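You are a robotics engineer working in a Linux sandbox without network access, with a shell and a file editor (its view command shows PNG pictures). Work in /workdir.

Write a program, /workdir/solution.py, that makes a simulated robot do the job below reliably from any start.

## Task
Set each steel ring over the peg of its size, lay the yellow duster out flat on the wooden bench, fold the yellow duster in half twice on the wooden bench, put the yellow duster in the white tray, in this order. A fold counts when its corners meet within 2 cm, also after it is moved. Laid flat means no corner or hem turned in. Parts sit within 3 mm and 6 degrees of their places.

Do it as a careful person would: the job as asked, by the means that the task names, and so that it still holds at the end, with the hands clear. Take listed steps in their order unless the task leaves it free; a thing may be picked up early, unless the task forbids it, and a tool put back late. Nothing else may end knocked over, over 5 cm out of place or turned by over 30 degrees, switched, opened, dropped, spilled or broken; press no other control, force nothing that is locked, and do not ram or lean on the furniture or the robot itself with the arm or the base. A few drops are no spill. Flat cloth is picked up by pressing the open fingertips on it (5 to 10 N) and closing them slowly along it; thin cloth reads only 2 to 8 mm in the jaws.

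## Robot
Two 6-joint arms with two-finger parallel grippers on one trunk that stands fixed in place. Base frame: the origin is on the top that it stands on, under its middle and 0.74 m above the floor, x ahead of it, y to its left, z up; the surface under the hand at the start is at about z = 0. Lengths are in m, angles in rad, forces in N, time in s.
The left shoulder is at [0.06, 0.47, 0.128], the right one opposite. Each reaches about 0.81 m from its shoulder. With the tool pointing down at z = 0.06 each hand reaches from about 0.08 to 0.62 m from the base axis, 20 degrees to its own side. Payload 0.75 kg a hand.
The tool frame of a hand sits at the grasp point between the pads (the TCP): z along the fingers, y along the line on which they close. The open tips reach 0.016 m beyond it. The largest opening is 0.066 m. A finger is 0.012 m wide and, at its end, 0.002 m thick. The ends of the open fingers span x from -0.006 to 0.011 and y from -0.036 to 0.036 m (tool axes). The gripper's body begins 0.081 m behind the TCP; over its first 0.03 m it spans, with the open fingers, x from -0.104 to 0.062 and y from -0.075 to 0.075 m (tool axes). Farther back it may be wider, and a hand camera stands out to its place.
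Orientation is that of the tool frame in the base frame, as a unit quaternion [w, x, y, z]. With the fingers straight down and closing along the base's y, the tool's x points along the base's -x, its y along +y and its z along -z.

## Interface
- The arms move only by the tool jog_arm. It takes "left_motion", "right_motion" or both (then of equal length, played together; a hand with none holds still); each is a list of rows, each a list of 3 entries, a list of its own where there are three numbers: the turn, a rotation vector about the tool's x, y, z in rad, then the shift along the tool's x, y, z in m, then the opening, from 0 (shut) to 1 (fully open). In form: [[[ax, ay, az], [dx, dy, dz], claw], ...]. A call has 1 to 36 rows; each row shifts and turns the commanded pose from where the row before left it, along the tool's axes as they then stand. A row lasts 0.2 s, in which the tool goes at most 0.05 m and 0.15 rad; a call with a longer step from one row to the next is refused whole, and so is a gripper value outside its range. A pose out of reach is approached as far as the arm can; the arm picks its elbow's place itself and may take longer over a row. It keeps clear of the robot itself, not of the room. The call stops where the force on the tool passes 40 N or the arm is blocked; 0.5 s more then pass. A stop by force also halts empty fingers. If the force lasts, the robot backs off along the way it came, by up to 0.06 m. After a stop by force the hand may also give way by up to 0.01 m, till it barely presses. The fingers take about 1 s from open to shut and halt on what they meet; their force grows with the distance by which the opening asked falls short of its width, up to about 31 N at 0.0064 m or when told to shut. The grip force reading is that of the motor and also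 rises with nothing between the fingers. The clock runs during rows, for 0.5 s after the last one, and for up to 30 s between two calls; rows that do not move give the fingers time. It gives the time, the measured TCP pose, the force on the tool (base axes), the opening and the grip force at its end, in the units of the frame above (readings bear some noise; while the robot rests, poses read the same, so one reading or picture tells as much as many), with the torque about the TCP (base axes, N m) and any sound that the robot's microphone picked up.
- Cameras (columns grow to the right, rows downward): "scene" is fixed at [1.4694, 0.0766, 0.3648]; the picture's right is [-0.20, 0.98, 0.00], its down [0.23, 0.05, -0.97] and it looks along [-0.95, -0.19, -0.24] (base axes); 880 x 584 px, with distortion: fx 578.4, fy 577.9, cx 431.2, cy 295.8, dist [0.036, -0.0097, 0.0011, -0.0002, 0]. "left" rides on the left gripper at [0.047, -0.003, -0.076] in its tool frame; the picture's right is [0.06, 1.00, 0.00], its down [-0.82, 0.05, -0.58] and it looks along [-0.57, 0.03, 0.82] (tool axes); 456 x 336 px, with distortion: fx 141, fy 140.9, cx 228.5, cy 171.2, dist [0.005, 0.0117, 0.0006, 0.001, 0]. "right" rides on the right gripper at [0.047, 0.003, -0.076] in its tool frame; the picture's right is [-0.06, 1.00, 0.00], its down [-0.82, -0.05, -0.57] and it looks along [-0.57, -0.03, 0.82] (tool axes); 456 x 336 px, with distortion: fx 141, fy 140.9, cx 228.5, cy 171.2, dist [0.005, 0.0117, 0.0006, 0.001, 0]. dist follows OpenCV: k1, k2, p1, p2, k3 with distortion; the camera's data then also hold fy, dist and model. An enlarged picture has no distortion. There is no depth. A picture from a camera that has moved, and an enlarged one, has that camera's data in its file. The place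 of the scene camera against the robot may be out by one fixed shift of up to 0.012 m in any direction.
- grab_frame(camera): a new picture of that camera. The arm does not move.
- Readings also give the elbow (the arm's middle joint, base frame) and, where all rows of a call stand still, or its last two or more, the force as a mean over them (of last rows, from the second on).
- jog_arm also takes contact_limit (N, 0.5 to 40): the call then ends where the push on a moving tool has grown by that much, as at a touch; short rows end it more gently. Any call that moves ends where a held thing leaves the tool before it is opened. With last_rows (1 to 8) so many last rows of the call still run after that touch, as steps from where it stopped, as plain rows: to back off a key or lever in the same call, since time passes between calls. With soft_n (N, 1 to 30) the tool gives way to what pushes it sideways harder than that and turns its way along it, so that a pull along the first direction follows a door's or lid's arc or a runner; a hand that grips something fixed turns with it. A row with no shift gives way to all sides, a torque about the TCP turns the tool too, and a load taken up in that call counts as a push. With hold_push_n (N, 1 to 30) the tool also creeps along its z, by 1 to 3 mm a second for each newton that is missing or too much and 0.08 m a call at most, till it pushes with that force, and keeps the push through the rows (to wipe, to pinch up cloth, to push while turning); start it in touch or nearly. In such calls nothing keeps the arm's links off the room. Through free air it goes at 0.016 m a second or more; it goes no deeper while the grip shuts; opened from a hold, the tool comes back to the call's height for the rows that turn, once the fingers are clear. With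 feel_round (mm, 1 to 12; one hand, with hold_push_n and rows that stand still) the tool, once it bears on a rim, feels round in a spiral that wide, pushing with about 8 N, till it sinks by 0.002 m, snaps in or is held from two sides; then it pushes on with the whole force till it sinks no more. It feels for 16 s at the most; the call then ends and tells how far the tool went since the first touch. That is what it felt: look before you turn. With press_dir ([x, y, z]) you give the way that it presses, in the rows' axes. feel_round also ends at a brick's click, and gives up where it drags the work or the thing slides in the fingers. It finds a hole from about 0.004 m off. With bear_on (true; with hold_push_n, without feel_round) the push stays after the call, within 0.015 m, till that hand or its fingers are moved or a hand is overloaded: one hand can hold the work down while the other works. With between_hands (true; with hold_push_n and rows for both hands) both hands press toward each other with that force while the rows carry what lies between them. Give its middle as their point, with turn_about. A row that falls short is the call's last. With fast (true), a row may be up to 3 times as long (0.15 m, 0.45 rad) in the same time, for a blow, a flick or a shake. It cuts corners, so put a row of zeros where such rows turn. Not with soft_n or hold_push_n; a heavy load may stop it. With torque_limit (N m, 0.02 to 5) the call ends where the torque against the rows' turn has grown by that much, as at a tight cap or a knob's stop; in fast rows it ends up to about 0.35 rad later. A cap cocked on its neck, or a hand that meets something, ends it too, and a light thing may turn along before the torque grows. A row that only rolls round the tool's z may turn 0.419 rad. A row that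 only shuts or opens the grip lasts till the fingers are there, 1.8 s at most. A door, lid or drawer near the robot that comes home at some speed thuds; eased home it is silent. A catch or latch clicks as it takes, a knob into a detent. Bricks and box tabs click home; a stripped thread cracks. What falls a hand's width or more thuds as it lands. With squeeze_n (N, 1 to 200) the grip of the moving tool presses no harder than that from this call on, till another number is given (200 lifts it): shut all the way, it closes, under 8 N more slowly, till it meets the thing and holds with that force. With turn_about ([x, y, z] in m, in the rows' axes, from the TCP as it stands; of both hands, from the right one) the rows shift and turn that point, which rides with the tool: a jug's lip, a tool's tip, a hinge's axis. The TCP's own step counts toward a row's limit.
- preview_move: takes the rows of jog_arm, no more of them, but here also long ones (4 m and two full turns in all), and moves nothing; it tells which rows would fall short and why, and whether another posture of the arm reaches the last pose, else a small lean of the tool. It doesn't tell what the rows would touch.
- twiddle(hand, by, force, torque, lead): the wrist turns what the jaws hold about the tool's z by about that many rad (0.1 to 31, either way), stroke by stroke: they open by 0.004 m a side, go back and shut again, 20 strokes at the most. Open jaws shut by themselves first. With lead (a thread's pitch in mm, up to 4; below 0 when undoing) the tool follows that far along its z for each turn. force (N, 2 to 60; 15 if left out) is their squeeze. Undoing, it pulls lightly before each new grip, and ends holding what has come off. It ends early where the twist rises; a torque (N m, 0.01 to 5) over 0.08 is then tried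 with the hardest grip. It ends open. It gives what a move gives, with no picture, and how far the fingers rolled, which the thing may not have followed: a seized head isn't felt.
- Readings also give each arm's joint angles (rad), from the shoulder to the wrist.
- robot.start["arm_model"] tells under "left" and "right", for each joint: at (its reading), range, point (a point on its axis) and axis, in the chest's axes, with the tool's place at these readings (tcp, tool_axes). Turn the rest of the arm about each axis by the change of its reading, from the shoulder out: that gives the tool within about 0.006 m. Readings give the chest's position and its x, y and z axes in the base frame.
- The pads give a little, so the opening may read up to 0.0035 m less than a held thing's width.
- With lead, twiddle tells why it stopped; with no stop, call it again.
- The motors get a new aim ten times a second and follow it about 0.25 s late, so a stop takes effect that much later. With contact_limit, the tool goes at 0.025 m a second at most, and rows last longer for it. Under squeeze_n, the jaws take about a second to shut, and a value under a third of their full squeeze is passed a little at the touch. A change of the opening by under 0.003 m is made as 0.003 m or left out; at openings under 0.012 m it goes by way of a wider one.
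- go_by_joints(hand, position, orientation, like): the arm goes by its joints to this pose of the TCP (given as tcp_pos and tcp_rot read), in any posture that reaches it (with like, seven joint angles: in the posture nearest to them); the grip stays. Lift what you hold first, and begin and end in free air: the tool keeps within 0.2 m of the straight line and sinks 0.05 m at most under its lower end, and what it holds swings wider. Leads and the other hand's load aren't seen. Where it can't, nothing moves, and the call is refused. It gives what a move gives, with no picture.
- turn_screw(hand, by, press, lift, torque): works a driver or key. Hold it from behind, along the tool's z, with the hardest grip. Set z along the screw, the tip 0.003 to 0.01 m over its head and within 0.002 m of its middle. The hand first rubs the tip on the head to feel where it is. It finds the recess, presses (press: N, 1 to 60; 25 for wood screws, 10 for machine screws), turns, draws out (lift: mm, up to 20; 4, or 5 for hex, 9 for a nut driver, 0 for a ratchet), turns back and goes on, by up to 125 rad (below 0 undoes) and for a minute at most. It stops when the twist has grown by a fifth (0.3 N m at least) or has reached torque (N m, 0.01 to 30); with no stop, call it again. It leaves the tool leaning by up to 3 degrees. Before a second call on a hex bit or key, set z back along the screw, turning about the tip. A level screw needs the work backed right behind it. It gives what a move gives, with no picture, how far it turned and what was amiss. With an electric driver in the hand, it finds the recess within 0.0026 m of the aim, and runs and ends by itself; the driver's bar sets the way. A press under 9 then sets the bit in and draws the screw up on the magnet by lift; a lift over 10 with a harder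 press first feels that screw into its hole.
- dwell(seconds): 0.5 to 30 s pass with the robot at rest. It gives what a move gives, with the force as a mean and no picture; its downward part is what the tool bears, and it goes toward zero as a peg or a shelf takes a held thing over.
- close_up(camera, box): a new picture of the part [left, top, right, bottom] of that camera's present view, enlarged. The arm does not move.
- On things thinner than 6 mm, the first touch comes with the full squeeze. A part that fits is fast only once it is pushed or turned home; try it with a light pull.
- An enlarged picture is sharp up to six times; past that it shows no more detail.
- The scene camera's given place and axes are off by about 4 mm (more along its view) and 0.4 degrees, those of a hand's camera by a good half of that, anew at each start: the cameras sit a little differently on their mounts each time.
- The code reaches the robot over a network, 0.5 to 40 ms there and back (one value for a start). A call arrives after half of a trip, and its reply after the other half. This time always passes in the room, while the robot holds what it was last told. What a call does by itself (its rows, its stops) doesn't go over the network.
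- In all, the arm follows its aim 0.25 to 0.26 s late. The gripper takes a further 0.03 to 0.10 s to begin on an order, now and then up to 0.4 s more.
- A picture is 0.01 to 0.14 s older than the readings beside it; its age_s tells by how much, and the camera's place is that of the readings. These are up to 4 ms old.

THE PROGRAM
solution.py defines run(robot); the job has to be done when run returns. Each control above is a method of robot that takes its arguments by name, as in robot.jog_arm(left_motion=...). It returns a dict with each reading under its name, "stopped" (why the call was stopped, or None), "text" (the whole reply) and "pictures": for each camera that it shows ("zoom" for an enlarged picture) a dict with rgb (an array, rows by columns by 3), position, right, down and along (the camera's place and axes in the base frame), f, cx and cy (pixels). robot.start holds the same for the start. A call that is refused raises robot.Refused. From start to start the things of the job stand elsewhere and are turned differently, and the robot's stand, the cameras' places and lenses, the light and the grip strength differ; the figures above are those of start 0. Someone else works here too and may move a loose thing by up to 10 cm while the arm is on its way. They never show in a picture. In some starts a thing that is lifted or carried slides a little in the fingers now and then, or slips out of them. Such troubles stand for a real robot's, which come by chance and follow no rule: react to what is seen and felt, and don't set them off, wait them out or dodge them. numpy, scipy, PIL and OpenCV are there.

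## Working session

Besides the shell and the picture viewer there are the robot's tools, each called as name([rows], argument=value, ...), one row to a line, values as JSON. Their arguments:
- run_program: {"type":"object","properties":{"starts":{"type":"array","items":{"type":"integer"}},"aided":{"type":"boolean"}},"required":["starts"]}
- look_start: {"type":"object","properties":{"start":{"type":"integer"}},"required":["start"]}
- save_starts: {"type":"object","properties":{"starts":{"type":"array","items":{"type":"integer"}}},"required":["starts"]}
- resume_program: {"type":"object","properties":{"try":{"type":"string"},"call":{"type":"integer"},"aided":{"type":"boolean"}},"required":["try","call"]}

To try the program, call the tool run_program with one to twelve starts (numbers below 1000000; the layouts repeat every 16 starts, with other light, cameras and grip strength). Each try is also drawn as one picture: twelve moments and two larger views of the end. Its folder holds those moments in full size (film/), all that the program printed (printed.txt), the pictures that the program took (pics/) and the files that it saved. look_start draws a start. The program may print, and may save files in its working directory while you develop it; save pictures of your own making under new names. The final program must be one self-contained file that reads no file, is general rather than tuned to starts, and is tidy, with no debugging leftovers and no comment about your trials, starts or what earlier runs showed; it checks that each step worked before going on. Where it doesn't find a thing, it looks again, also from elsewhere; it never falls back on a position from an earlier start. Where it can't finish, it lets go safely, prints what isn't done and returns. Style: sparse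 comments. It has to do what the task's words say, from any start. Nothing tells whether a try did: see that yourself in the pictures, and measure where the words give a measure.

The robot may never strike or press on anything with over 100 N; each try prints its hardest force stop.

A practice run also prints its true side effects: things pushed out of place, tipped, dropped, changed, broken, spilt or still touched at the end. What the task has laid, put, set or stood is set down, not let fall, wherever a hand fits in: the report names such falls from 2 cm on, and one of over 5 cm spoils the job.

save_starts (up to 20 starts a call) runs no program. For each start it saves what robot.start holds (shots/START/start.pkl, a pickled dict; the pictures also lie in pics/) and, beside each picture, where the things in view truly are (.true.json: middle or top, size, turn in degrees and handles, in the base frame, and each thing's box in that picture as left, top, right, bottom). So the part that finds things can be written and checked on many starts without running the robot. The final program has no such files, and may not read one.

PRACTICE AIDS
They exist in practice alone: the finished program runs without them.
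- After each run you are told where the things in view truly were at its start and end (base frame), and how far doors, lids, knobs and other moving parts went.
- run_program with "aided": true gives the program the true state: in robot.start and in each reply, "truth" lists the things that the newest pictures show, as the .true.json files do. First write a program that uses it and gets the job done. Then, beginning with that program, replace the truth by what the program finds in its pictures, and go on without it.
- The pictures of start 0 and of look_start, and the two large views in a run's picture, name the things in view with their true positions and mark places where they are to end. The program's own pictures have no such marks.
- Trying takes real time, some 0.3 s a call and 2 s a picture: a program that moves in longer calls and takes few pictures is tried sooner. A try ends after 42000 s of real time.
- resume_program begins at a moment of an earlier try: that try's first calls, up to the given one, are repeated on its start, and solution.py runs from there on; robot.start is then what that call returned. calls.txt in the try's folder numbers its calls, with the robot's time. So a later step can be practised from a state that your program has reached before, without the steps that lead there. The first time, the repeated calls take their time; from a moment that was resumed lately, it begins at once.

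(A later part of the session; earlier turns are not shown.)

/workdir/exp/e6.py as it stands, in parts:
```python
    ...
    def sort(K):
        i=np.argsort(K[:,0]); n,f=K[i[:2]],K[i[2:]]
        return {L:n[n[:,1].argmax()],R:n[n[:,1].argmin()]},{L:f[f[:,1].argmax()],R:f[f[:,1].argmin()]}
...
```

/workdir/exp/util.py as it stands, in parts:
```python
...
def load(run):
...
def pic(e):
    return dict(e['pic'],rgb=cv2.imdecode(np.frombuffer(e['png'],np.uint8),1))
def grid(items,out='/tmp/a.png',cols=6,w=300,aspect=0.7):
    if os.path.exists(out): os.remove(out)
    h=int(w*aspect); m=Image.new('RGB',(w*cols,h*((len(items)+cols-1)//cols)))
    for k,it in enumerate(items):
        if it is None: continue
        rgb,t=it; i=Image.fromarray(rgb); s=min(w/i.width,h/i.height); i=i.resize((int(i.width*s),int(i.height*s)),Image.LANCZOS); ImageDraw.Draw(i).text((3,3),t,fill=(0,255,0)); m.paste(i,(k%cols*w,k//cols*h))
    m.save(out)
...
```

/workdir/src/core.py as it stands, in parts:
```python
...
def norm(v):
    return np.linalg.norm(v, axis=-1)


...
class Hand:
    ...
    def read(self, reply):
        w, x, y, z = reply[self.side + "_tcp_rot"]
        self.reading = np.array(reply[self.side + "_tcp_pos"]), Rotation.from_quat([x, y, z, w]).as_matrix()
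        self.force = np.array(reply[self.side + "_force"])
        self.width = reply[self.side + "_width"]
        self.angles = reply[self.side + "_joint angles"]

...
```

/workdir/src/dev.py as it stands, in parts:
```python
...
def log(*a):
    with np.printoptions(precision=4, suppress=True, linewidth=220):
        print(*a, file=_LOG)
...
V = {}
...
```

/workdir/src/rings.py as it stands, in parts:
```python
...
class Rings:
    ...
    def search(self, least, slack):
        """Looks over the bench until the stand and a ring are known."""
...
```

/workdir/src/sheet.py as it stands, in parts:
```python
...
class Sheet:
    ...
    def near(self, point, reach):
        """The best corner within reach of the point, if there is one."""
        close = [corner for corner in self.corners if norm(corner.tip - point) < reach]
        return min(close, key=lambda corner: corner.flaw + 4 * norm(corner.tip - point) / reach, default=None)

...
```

View /tmp/a.png

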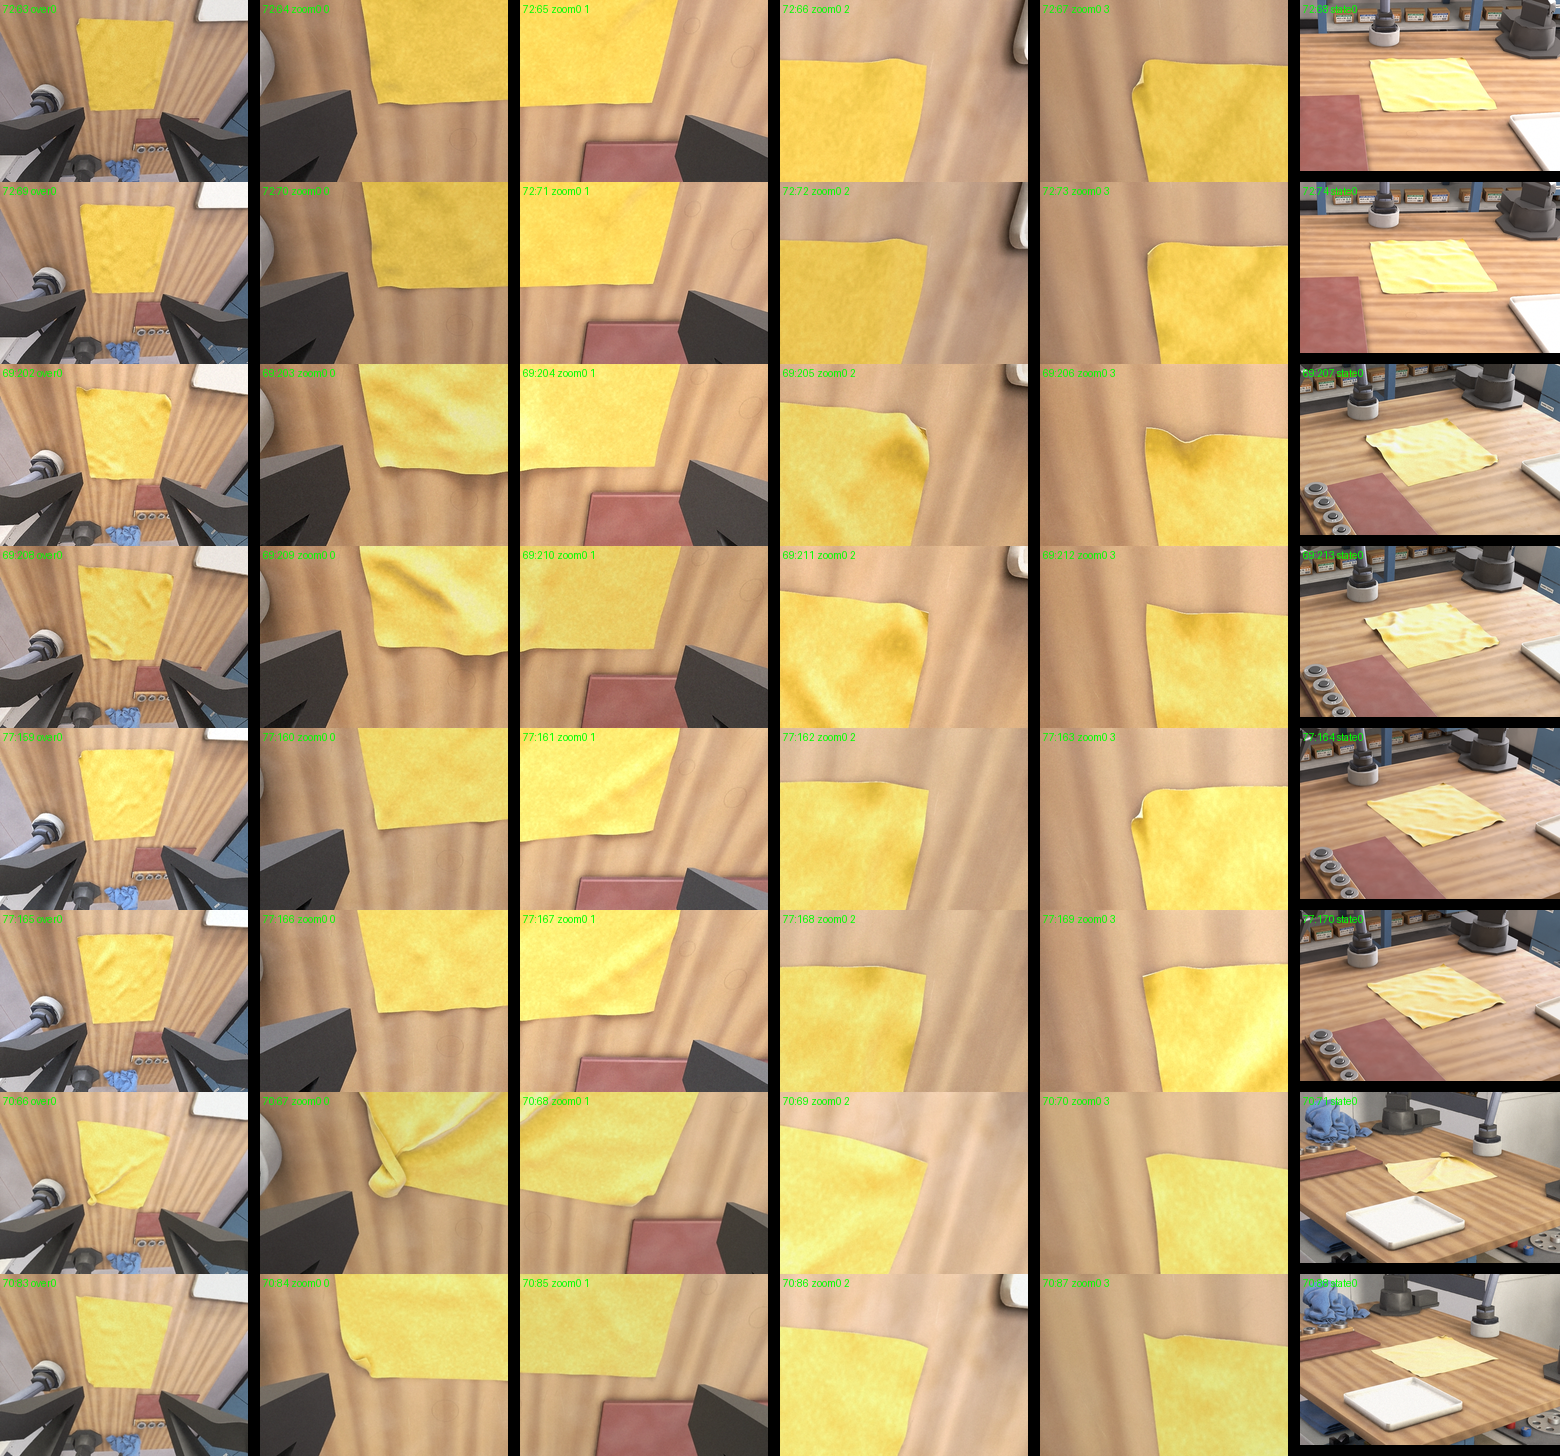

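```bash
cd /workdir; cat > exp/folds.py <<'E'
import sys,re,ast,numpy as np
np.set_printoptions(precision=0,suppress=True,linewidth=220)
def own(l): return np.array(ast.literal_eval(re.search(r'own (\[\[.*?\]\])',l).group(1)))
def f(v): return '%d,%d,%d'%tuple(v) if len(v)==3 else '%d,%d'%tuple(v)
for run in sys.argv[1:]:
    L=open(run+'/log.txt').read().split('\n'); V=None; last=None
    for i,l in enumerate(L):
        if l.startswith('V '): V=ast.literal_eval(l[2:])
        if l.startswith('DUSTER sheet'): last=own(l)
        if l.startswith('DUSTER down fold1'):
            d=own(l); nxt=[m for m in L[i:] if m.startswith('DUSTER sheet')][:1]
            if not nxt: continue
            a=own(nxt[0])
            far=np.argsort(-last[:,0])[:2]; near=np.argsort(last[:,0])[:2]
            far=far[np.argsort(-last[far,1])]; near=near[np.argsort(-last[near,1])]
            W=[m.split()[-2] for m in L[i-4:i] if m.startswith('DOWN')]; W=[m.split()[-1] for m in L[i-4:i] if m.startswith('DOWN')]
            print(run.split('start')[-1],V['aside'],V['wipe1'],' | '.join(f"{s} w{W[k]} slid {f((d[near[k]]-last[near[k]])[:2])} down {f(d[far[k]]-d[near[k]])} after {f(a[far[k]]-a[near[k]])}" for k,s in enumerate('LR')))
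E
python3 exp/folds.py runs/023_start*; cat > /tmp/v.py <<'E'
import sys; sys.path.insert(0,'/workdir/exp')
from util import *
import re
items=[]
for s,k in ((72,0),(69,0),(79,0),(70,0),(73,0)):
    L=load(f'023_start{s}'); i=[i for i,e in enumerate(L) if e['tag']=='down fold1'][k]
    ups=[e for e in L[:i] if e['tag']=='up fold1'][-2:]
    st=[e for e in L[i:] if e['tag']=='state1'][0]
    items+=[(pic(e)['rgb'],f"{s}:{e['n']} {e['tag']}") for e in ups+[L[i-2],L[i],L[i+1],st]]
grid(items,cols=6,w=270)
E
python3 /tmp/v.py
```

```text
64 0.04 0.0 L w1.8 slid -13,-3 down 55,-6,21 after 7,2,-4 | R w1.6 slid 17,-6 down 34,15,-7 after -17,15,9
64 0.052 0.018 L w2.0 slid -5,1 down 34,-23,34 after 5,-10,0 | R w1.8 slid 7,-1 down 13,18,-11 after 2,14,-7
67 0.052 0.0 L w1.8 slid 2,3 down 13,-9,27 after -28,-23,7 | R w1.8 slid 0,2 down 45,16,17 after 0,5,9
67 0.052 0.0 L w1.8 slid -2,0 down 25,-25,38 after -1,-17,6 | R w1.8 slid -2,3 down 17,-7,-7 after 2,-6,-2
69 0.04 0.0 L w1.9 slid -1,-1 down 23,-23,25 after -11,-15,7 | R w1.5 slid 5,-4 down 32,5,25 after -27,8,0
69 0.052 0.018 L w1.5 slid -3,-2 down 13,-20,11 after 9,-19,1 | R w1.9 slid 6,-6 down 32,-4,-1 after 38,-6,6
70 0.052 0.0 L w2.2 slid 14,10 down 9,-40,45 after -26,-34,0 | R w2.2 slid 8,8 down 43,23,13 after 48,6,-10
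70 0.052 0.0 L w2.0 slid 0,1 down 25,-18,37 after -9,-19,17 | R w2.2 slid -4,-1 down 46,24,16 after 1,9,0
72 0.04 0.018 L w1.8 slid 8,7 down 24,-8,-9 after 27,-7,-5 | R w8.5 slid 2,3 down 31,20,32 after 0,11,11
72 0.04 0.018 L w1.8 slid 6,3 down 12,-8,24 after 0,-3,2 | R w1.8 slid -1,-1 down 12,6,29 after -16,13,27
73 0.052 0.018 L w1.8 slid 11,6 down 41,-28,12 after -22,-26,3 | R w1.8 slid 2,-2 down 47,16,39 after -2,-2,-1
73 0.052 0.018 L w1.8 slid 16,10 down 15,-25,22 after -10,-23,11 | R w1.8 slid 2,8 down 17,-10,16 after -8,-15,7
74 0.04 0.0 L w1.8 slid -16,-12 down 14,-30,19 after 23,-14,30 | R w1.8 slid 24,-8 down 20,28,30 after 40,27,-3
75 0.052 0.0 L w1.7 slid -2,-1 down 36,-14,8 after 7,-13,12 | R w1.9 slid 2,-1 down 43,26,34 after -18,9,10
75 0.04 0.0 L w2.2 slid 0,0 down 33,-9,9 after -1,-9,14 | R w1.7 slid 3,-1 down 42,2,9 after 7,-3,17
76 0.04 0.018 L w2.2 slid -3,-1 down 24,-20,24 after 6,-29,1 | R w2.2 slid 0,-1 down 32,25,9 after 2,31,6
77 0.04 0.018 L w1.3 slid 3,-1 down 24,-7,25 after -22,-15,4 | R w2.2 slid -2,1 down 52,12,8 after 6,-5,11
78 0.052 0.018 L w2.3 slid 9,7 down -2,-35,33 after -22,-28,0 | R w2.1 slid -3,4 down 32,24,15 after 13,19,9
79 0.052 0.018 L w1.8 slid 5,2 down 33,-17,23 after 30,-13,10 | R w1.7 slid 7,1 down 48,6,9 after 39,1,10
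79 0.04 0.018 L w1.7 slid 3,3 down -3,-17,6 after 15,-22,32 | R w2.0 slid 3,1 down 17,31,33 after 16,18,19
```

View /tmp/a.png

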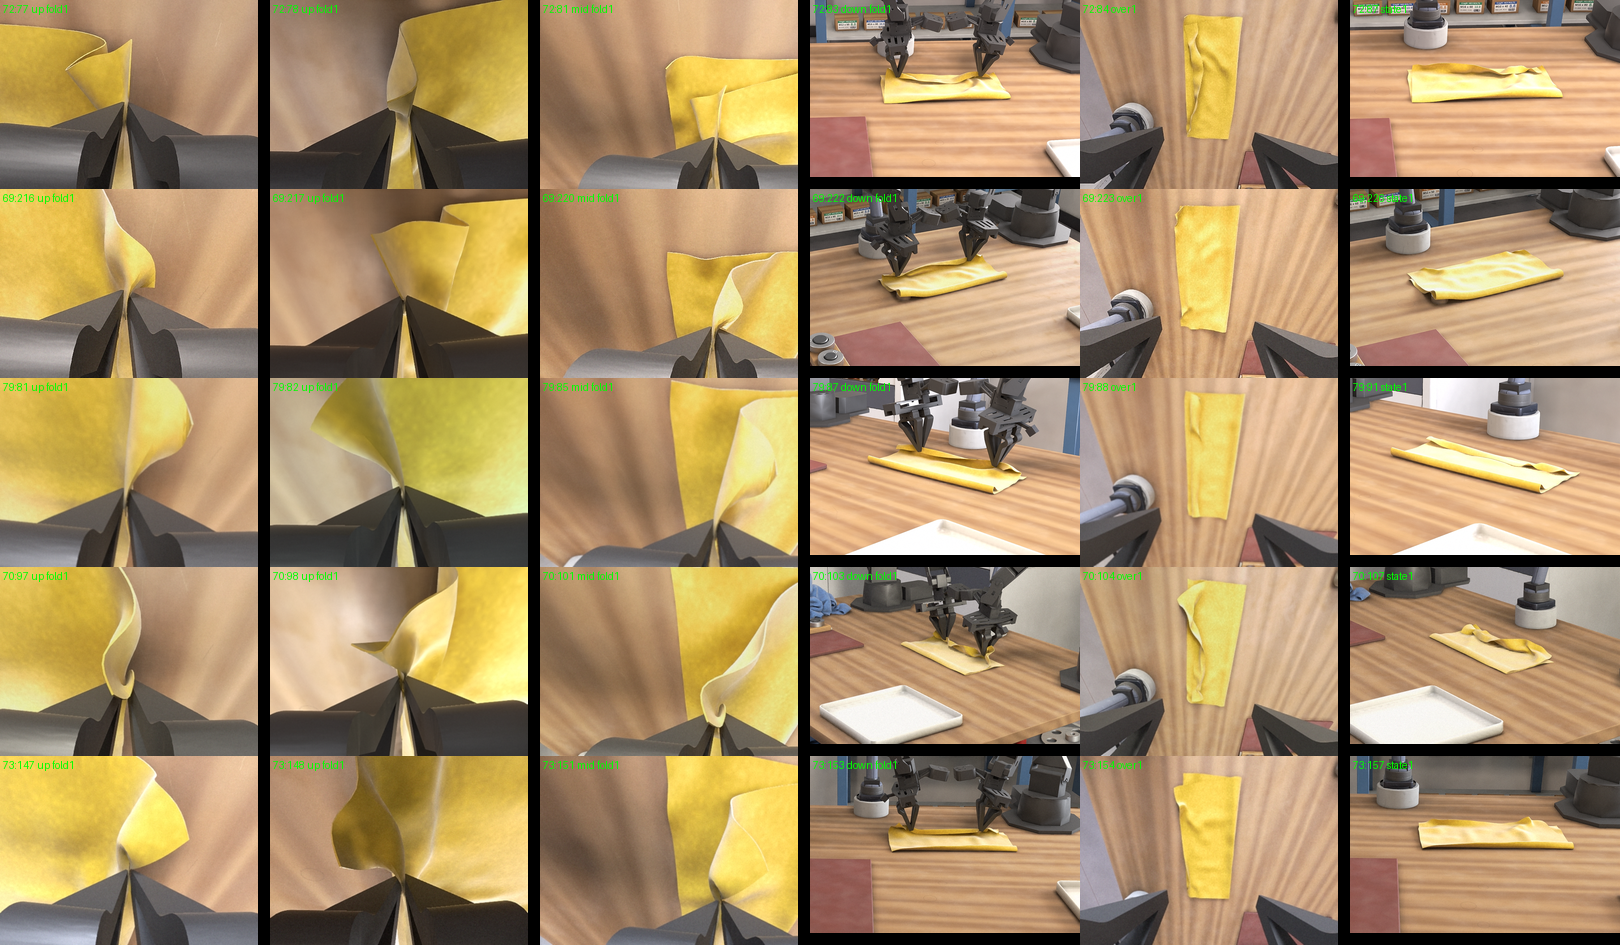

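```bash
cd /workdir
cat > exp/lips.py <<'E'
import sys,re,ast,numpy as np
kinds=sys.argv[1].split(','); R=[]
for run in sys.argv[2:]:
    L=open(run+'/log.txt').read().split('\n')
    for i,l in enumerate(L):
        if l.startswith('PINCH') and l.split()[1] in kinds and 'OK' in l and 'corners from' in L[i+1]:
            side=l.split()[2][0].upper(); mv=next(m for m in L[i::-1] if f' {side} [' in m and m.startswith('  ['))
            yaw=ast.literal_eval(re.search(side+r' (\[.*?\])',mv).group(1))[3]
            c=np.array(ast.literal_eval(L[i+1].split('tips')[1].strip())); c=c[np.linalg.norm(c,axis=1).argmin()]
            R.append((float(l.split()[-2]),int(c[2]),int(c[:2]@[np.cos(yaw),np.sin(yaw)]),side))
R.sort(); print(len(R),' '.join('%.1f:%d/%d%s'%r for r in R))
E
python3 exp/lips.py fold1 runs/022_start*;  python3 exp/lips.py pair runs/022_start* runs/023_start*; python3 exp/util.py 8 200 'up fold1' runs/022_start{48,54,56,57,59,60,61,62}
```

```text
32 1.3:9/-1L 1.4:2/-2R 1.4:2/-1L 1.5:1/0R 1.5:20/-9R 1.6:13/5R 1.6:19/-2R 1.6:20/-6R 1.6:20/7R 1.7:1/1R 1.7:5/-2R 1.7:20/-3L 1.7:20/-2R 1.8:-7/11R 1.8:0/-2L 1.8:1/-4L 1.8:1/0L 1.8:2/-4L 1.8:3/4R 1.8:5/-9L 1.8:5/-2R 1.8:17/11L 1.8:19/5L 1.9:0/6R 1.9:8/2L 1.9:20/-5R 2.0:10/0L 2.2:0/19L 2.2:1/-2R 2.2:1/6L 2.2:11/-1L 2.3:8/0L
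92 1.1:15/-4L 1.3:13/18L 1.3:15/-12L 1.4:-15/-30L 1.4:-7/0R 1.4:-1/4L 1.4:1/0R 1.4:1/2L 1.4:14/-7L 1.4:14/-3L 1.4:17/13L 1.4:18/-7R 1.4:20/-4R 1.4:21/-2R 1.5:-16/13R 1.5:-1/-4L 1.5:-1/-1L 1.5:1/0L 1.5:2/0R 1.5:3/-1R 1.5:5/1R 1.5:15/11R 1.5:16/-11R 1.5:21/-3R 1.6:-11/-8R 1.6:-6/-4R 1.6:-5/-3L 1.6:-1/-4L 1.6:3/3R 1.6:5/-2L 1.6:6/-3L 1.6:7/-5L 1.6:7/0R 1.6:11/-4R 1.6:14/-7L 1.6:14/7L 1.6:15/-2L 1.6:16/-10R 1.6:16/-3L 1.6:17/-6R 1.6:17/11R 1.6:18/-3L 1.6:19/-10L 1.6:19/0R 1.6:23/-5L 1.7:-9/-8R 1.7:-1/-2R 1.7:0/-1L 1.7:0/0L 1.7:0/1L 1.7:1/-1R 1.7:6/-2L 1.7:10/0R 1.7:13/-9L 1.7:19/-7R 1.7:21/3L 1.8:-11/-7R 1.8:-3/-9R 1.8:-2/-17R 1.8:-1/0L 1.8:0/-13R 1.8:2/0L 1.8:2/0L 1.8:4/-9R 1.8:5/-2L 1.8:5/0R 1.8:8/-2L 1.8:8/0R 1.8:9/0R 1.8:11/0R 1.8:12/-4L 1.8:15/-13R 1.8:16/-8R 1.8:19/-10L 1.8:20/-4L 1.8:22/-1R 1.9:0/-1R 1.9:0/1R 1.9:1/-1R 1.9:2/-17L 1.9:5/-6L 1.9:5/3L 2.0:-18/-91R 2.0:3/-1R 2.0:8/2L 2.0:12/-9L 2.2:5/7L 2.2:6/-1R 2.2:12/1R 2.3:12/0L 2.5:-33/5R 8.5:7/-3L
```

View /tmp/a.png

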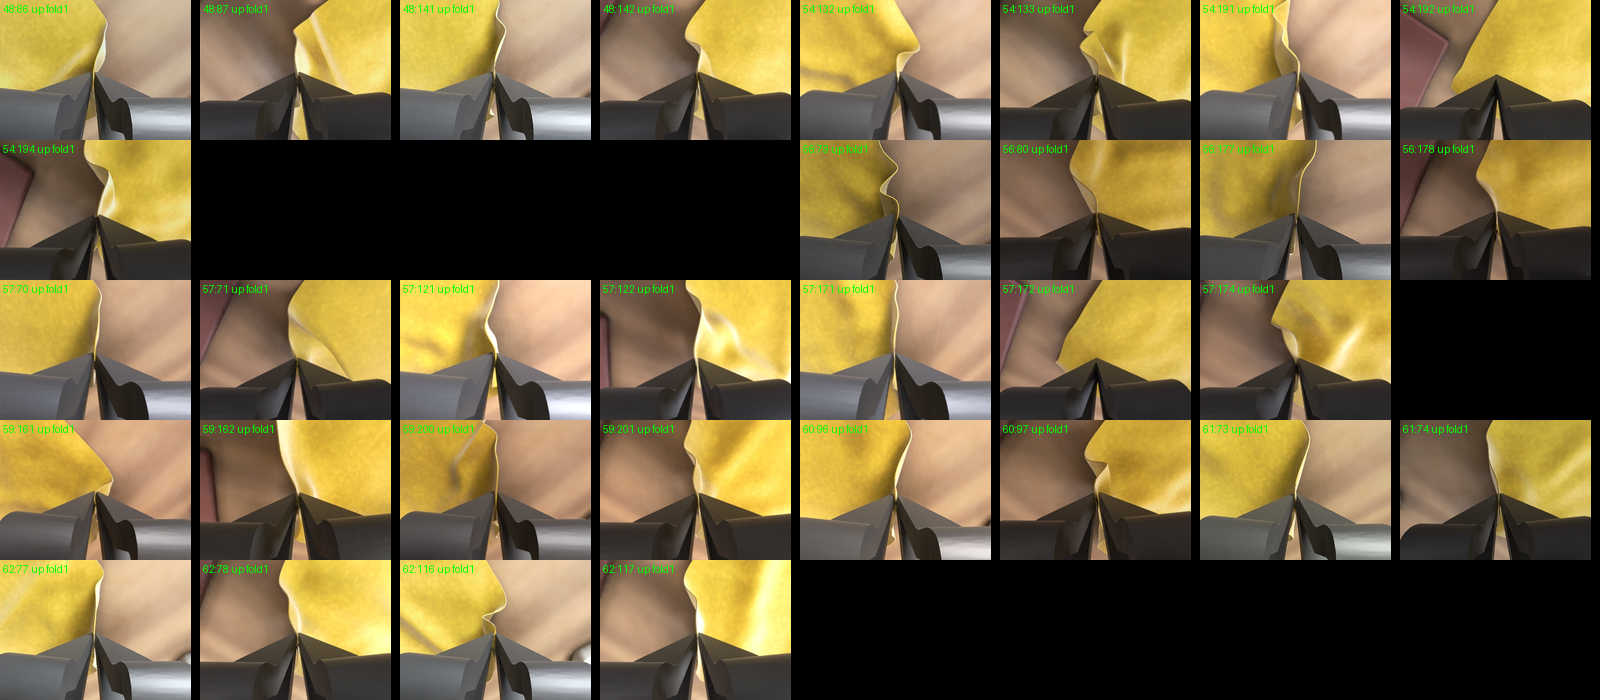

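```bash
cd /workdir
grep -h "^PINCH middle" runs/023_start*/log.txt runs/022_start*/log.txt | awk '{printf "%s ", $(NF-1)}'; echo; python3 exp/util.py 7 230 'up middle' runs/023_start{64,67,69,70,72,73,75,76,77,78,79}
```

```text
3.2 3.8 2.1 9.1 8.7 4.5 3.5 6.8 8.4 1.7 2.5 6.4 2.1 1.8 1.7 1.6 2.3 4.7 2.7 3.0 2.4 3.5 2.8 1.8 3.2 2.4 3.4 2.2 3.5 9.3 4.2 2.2 4.2 3.1 7.6 3.2 2.7 2.2 1.8 3.5 
```

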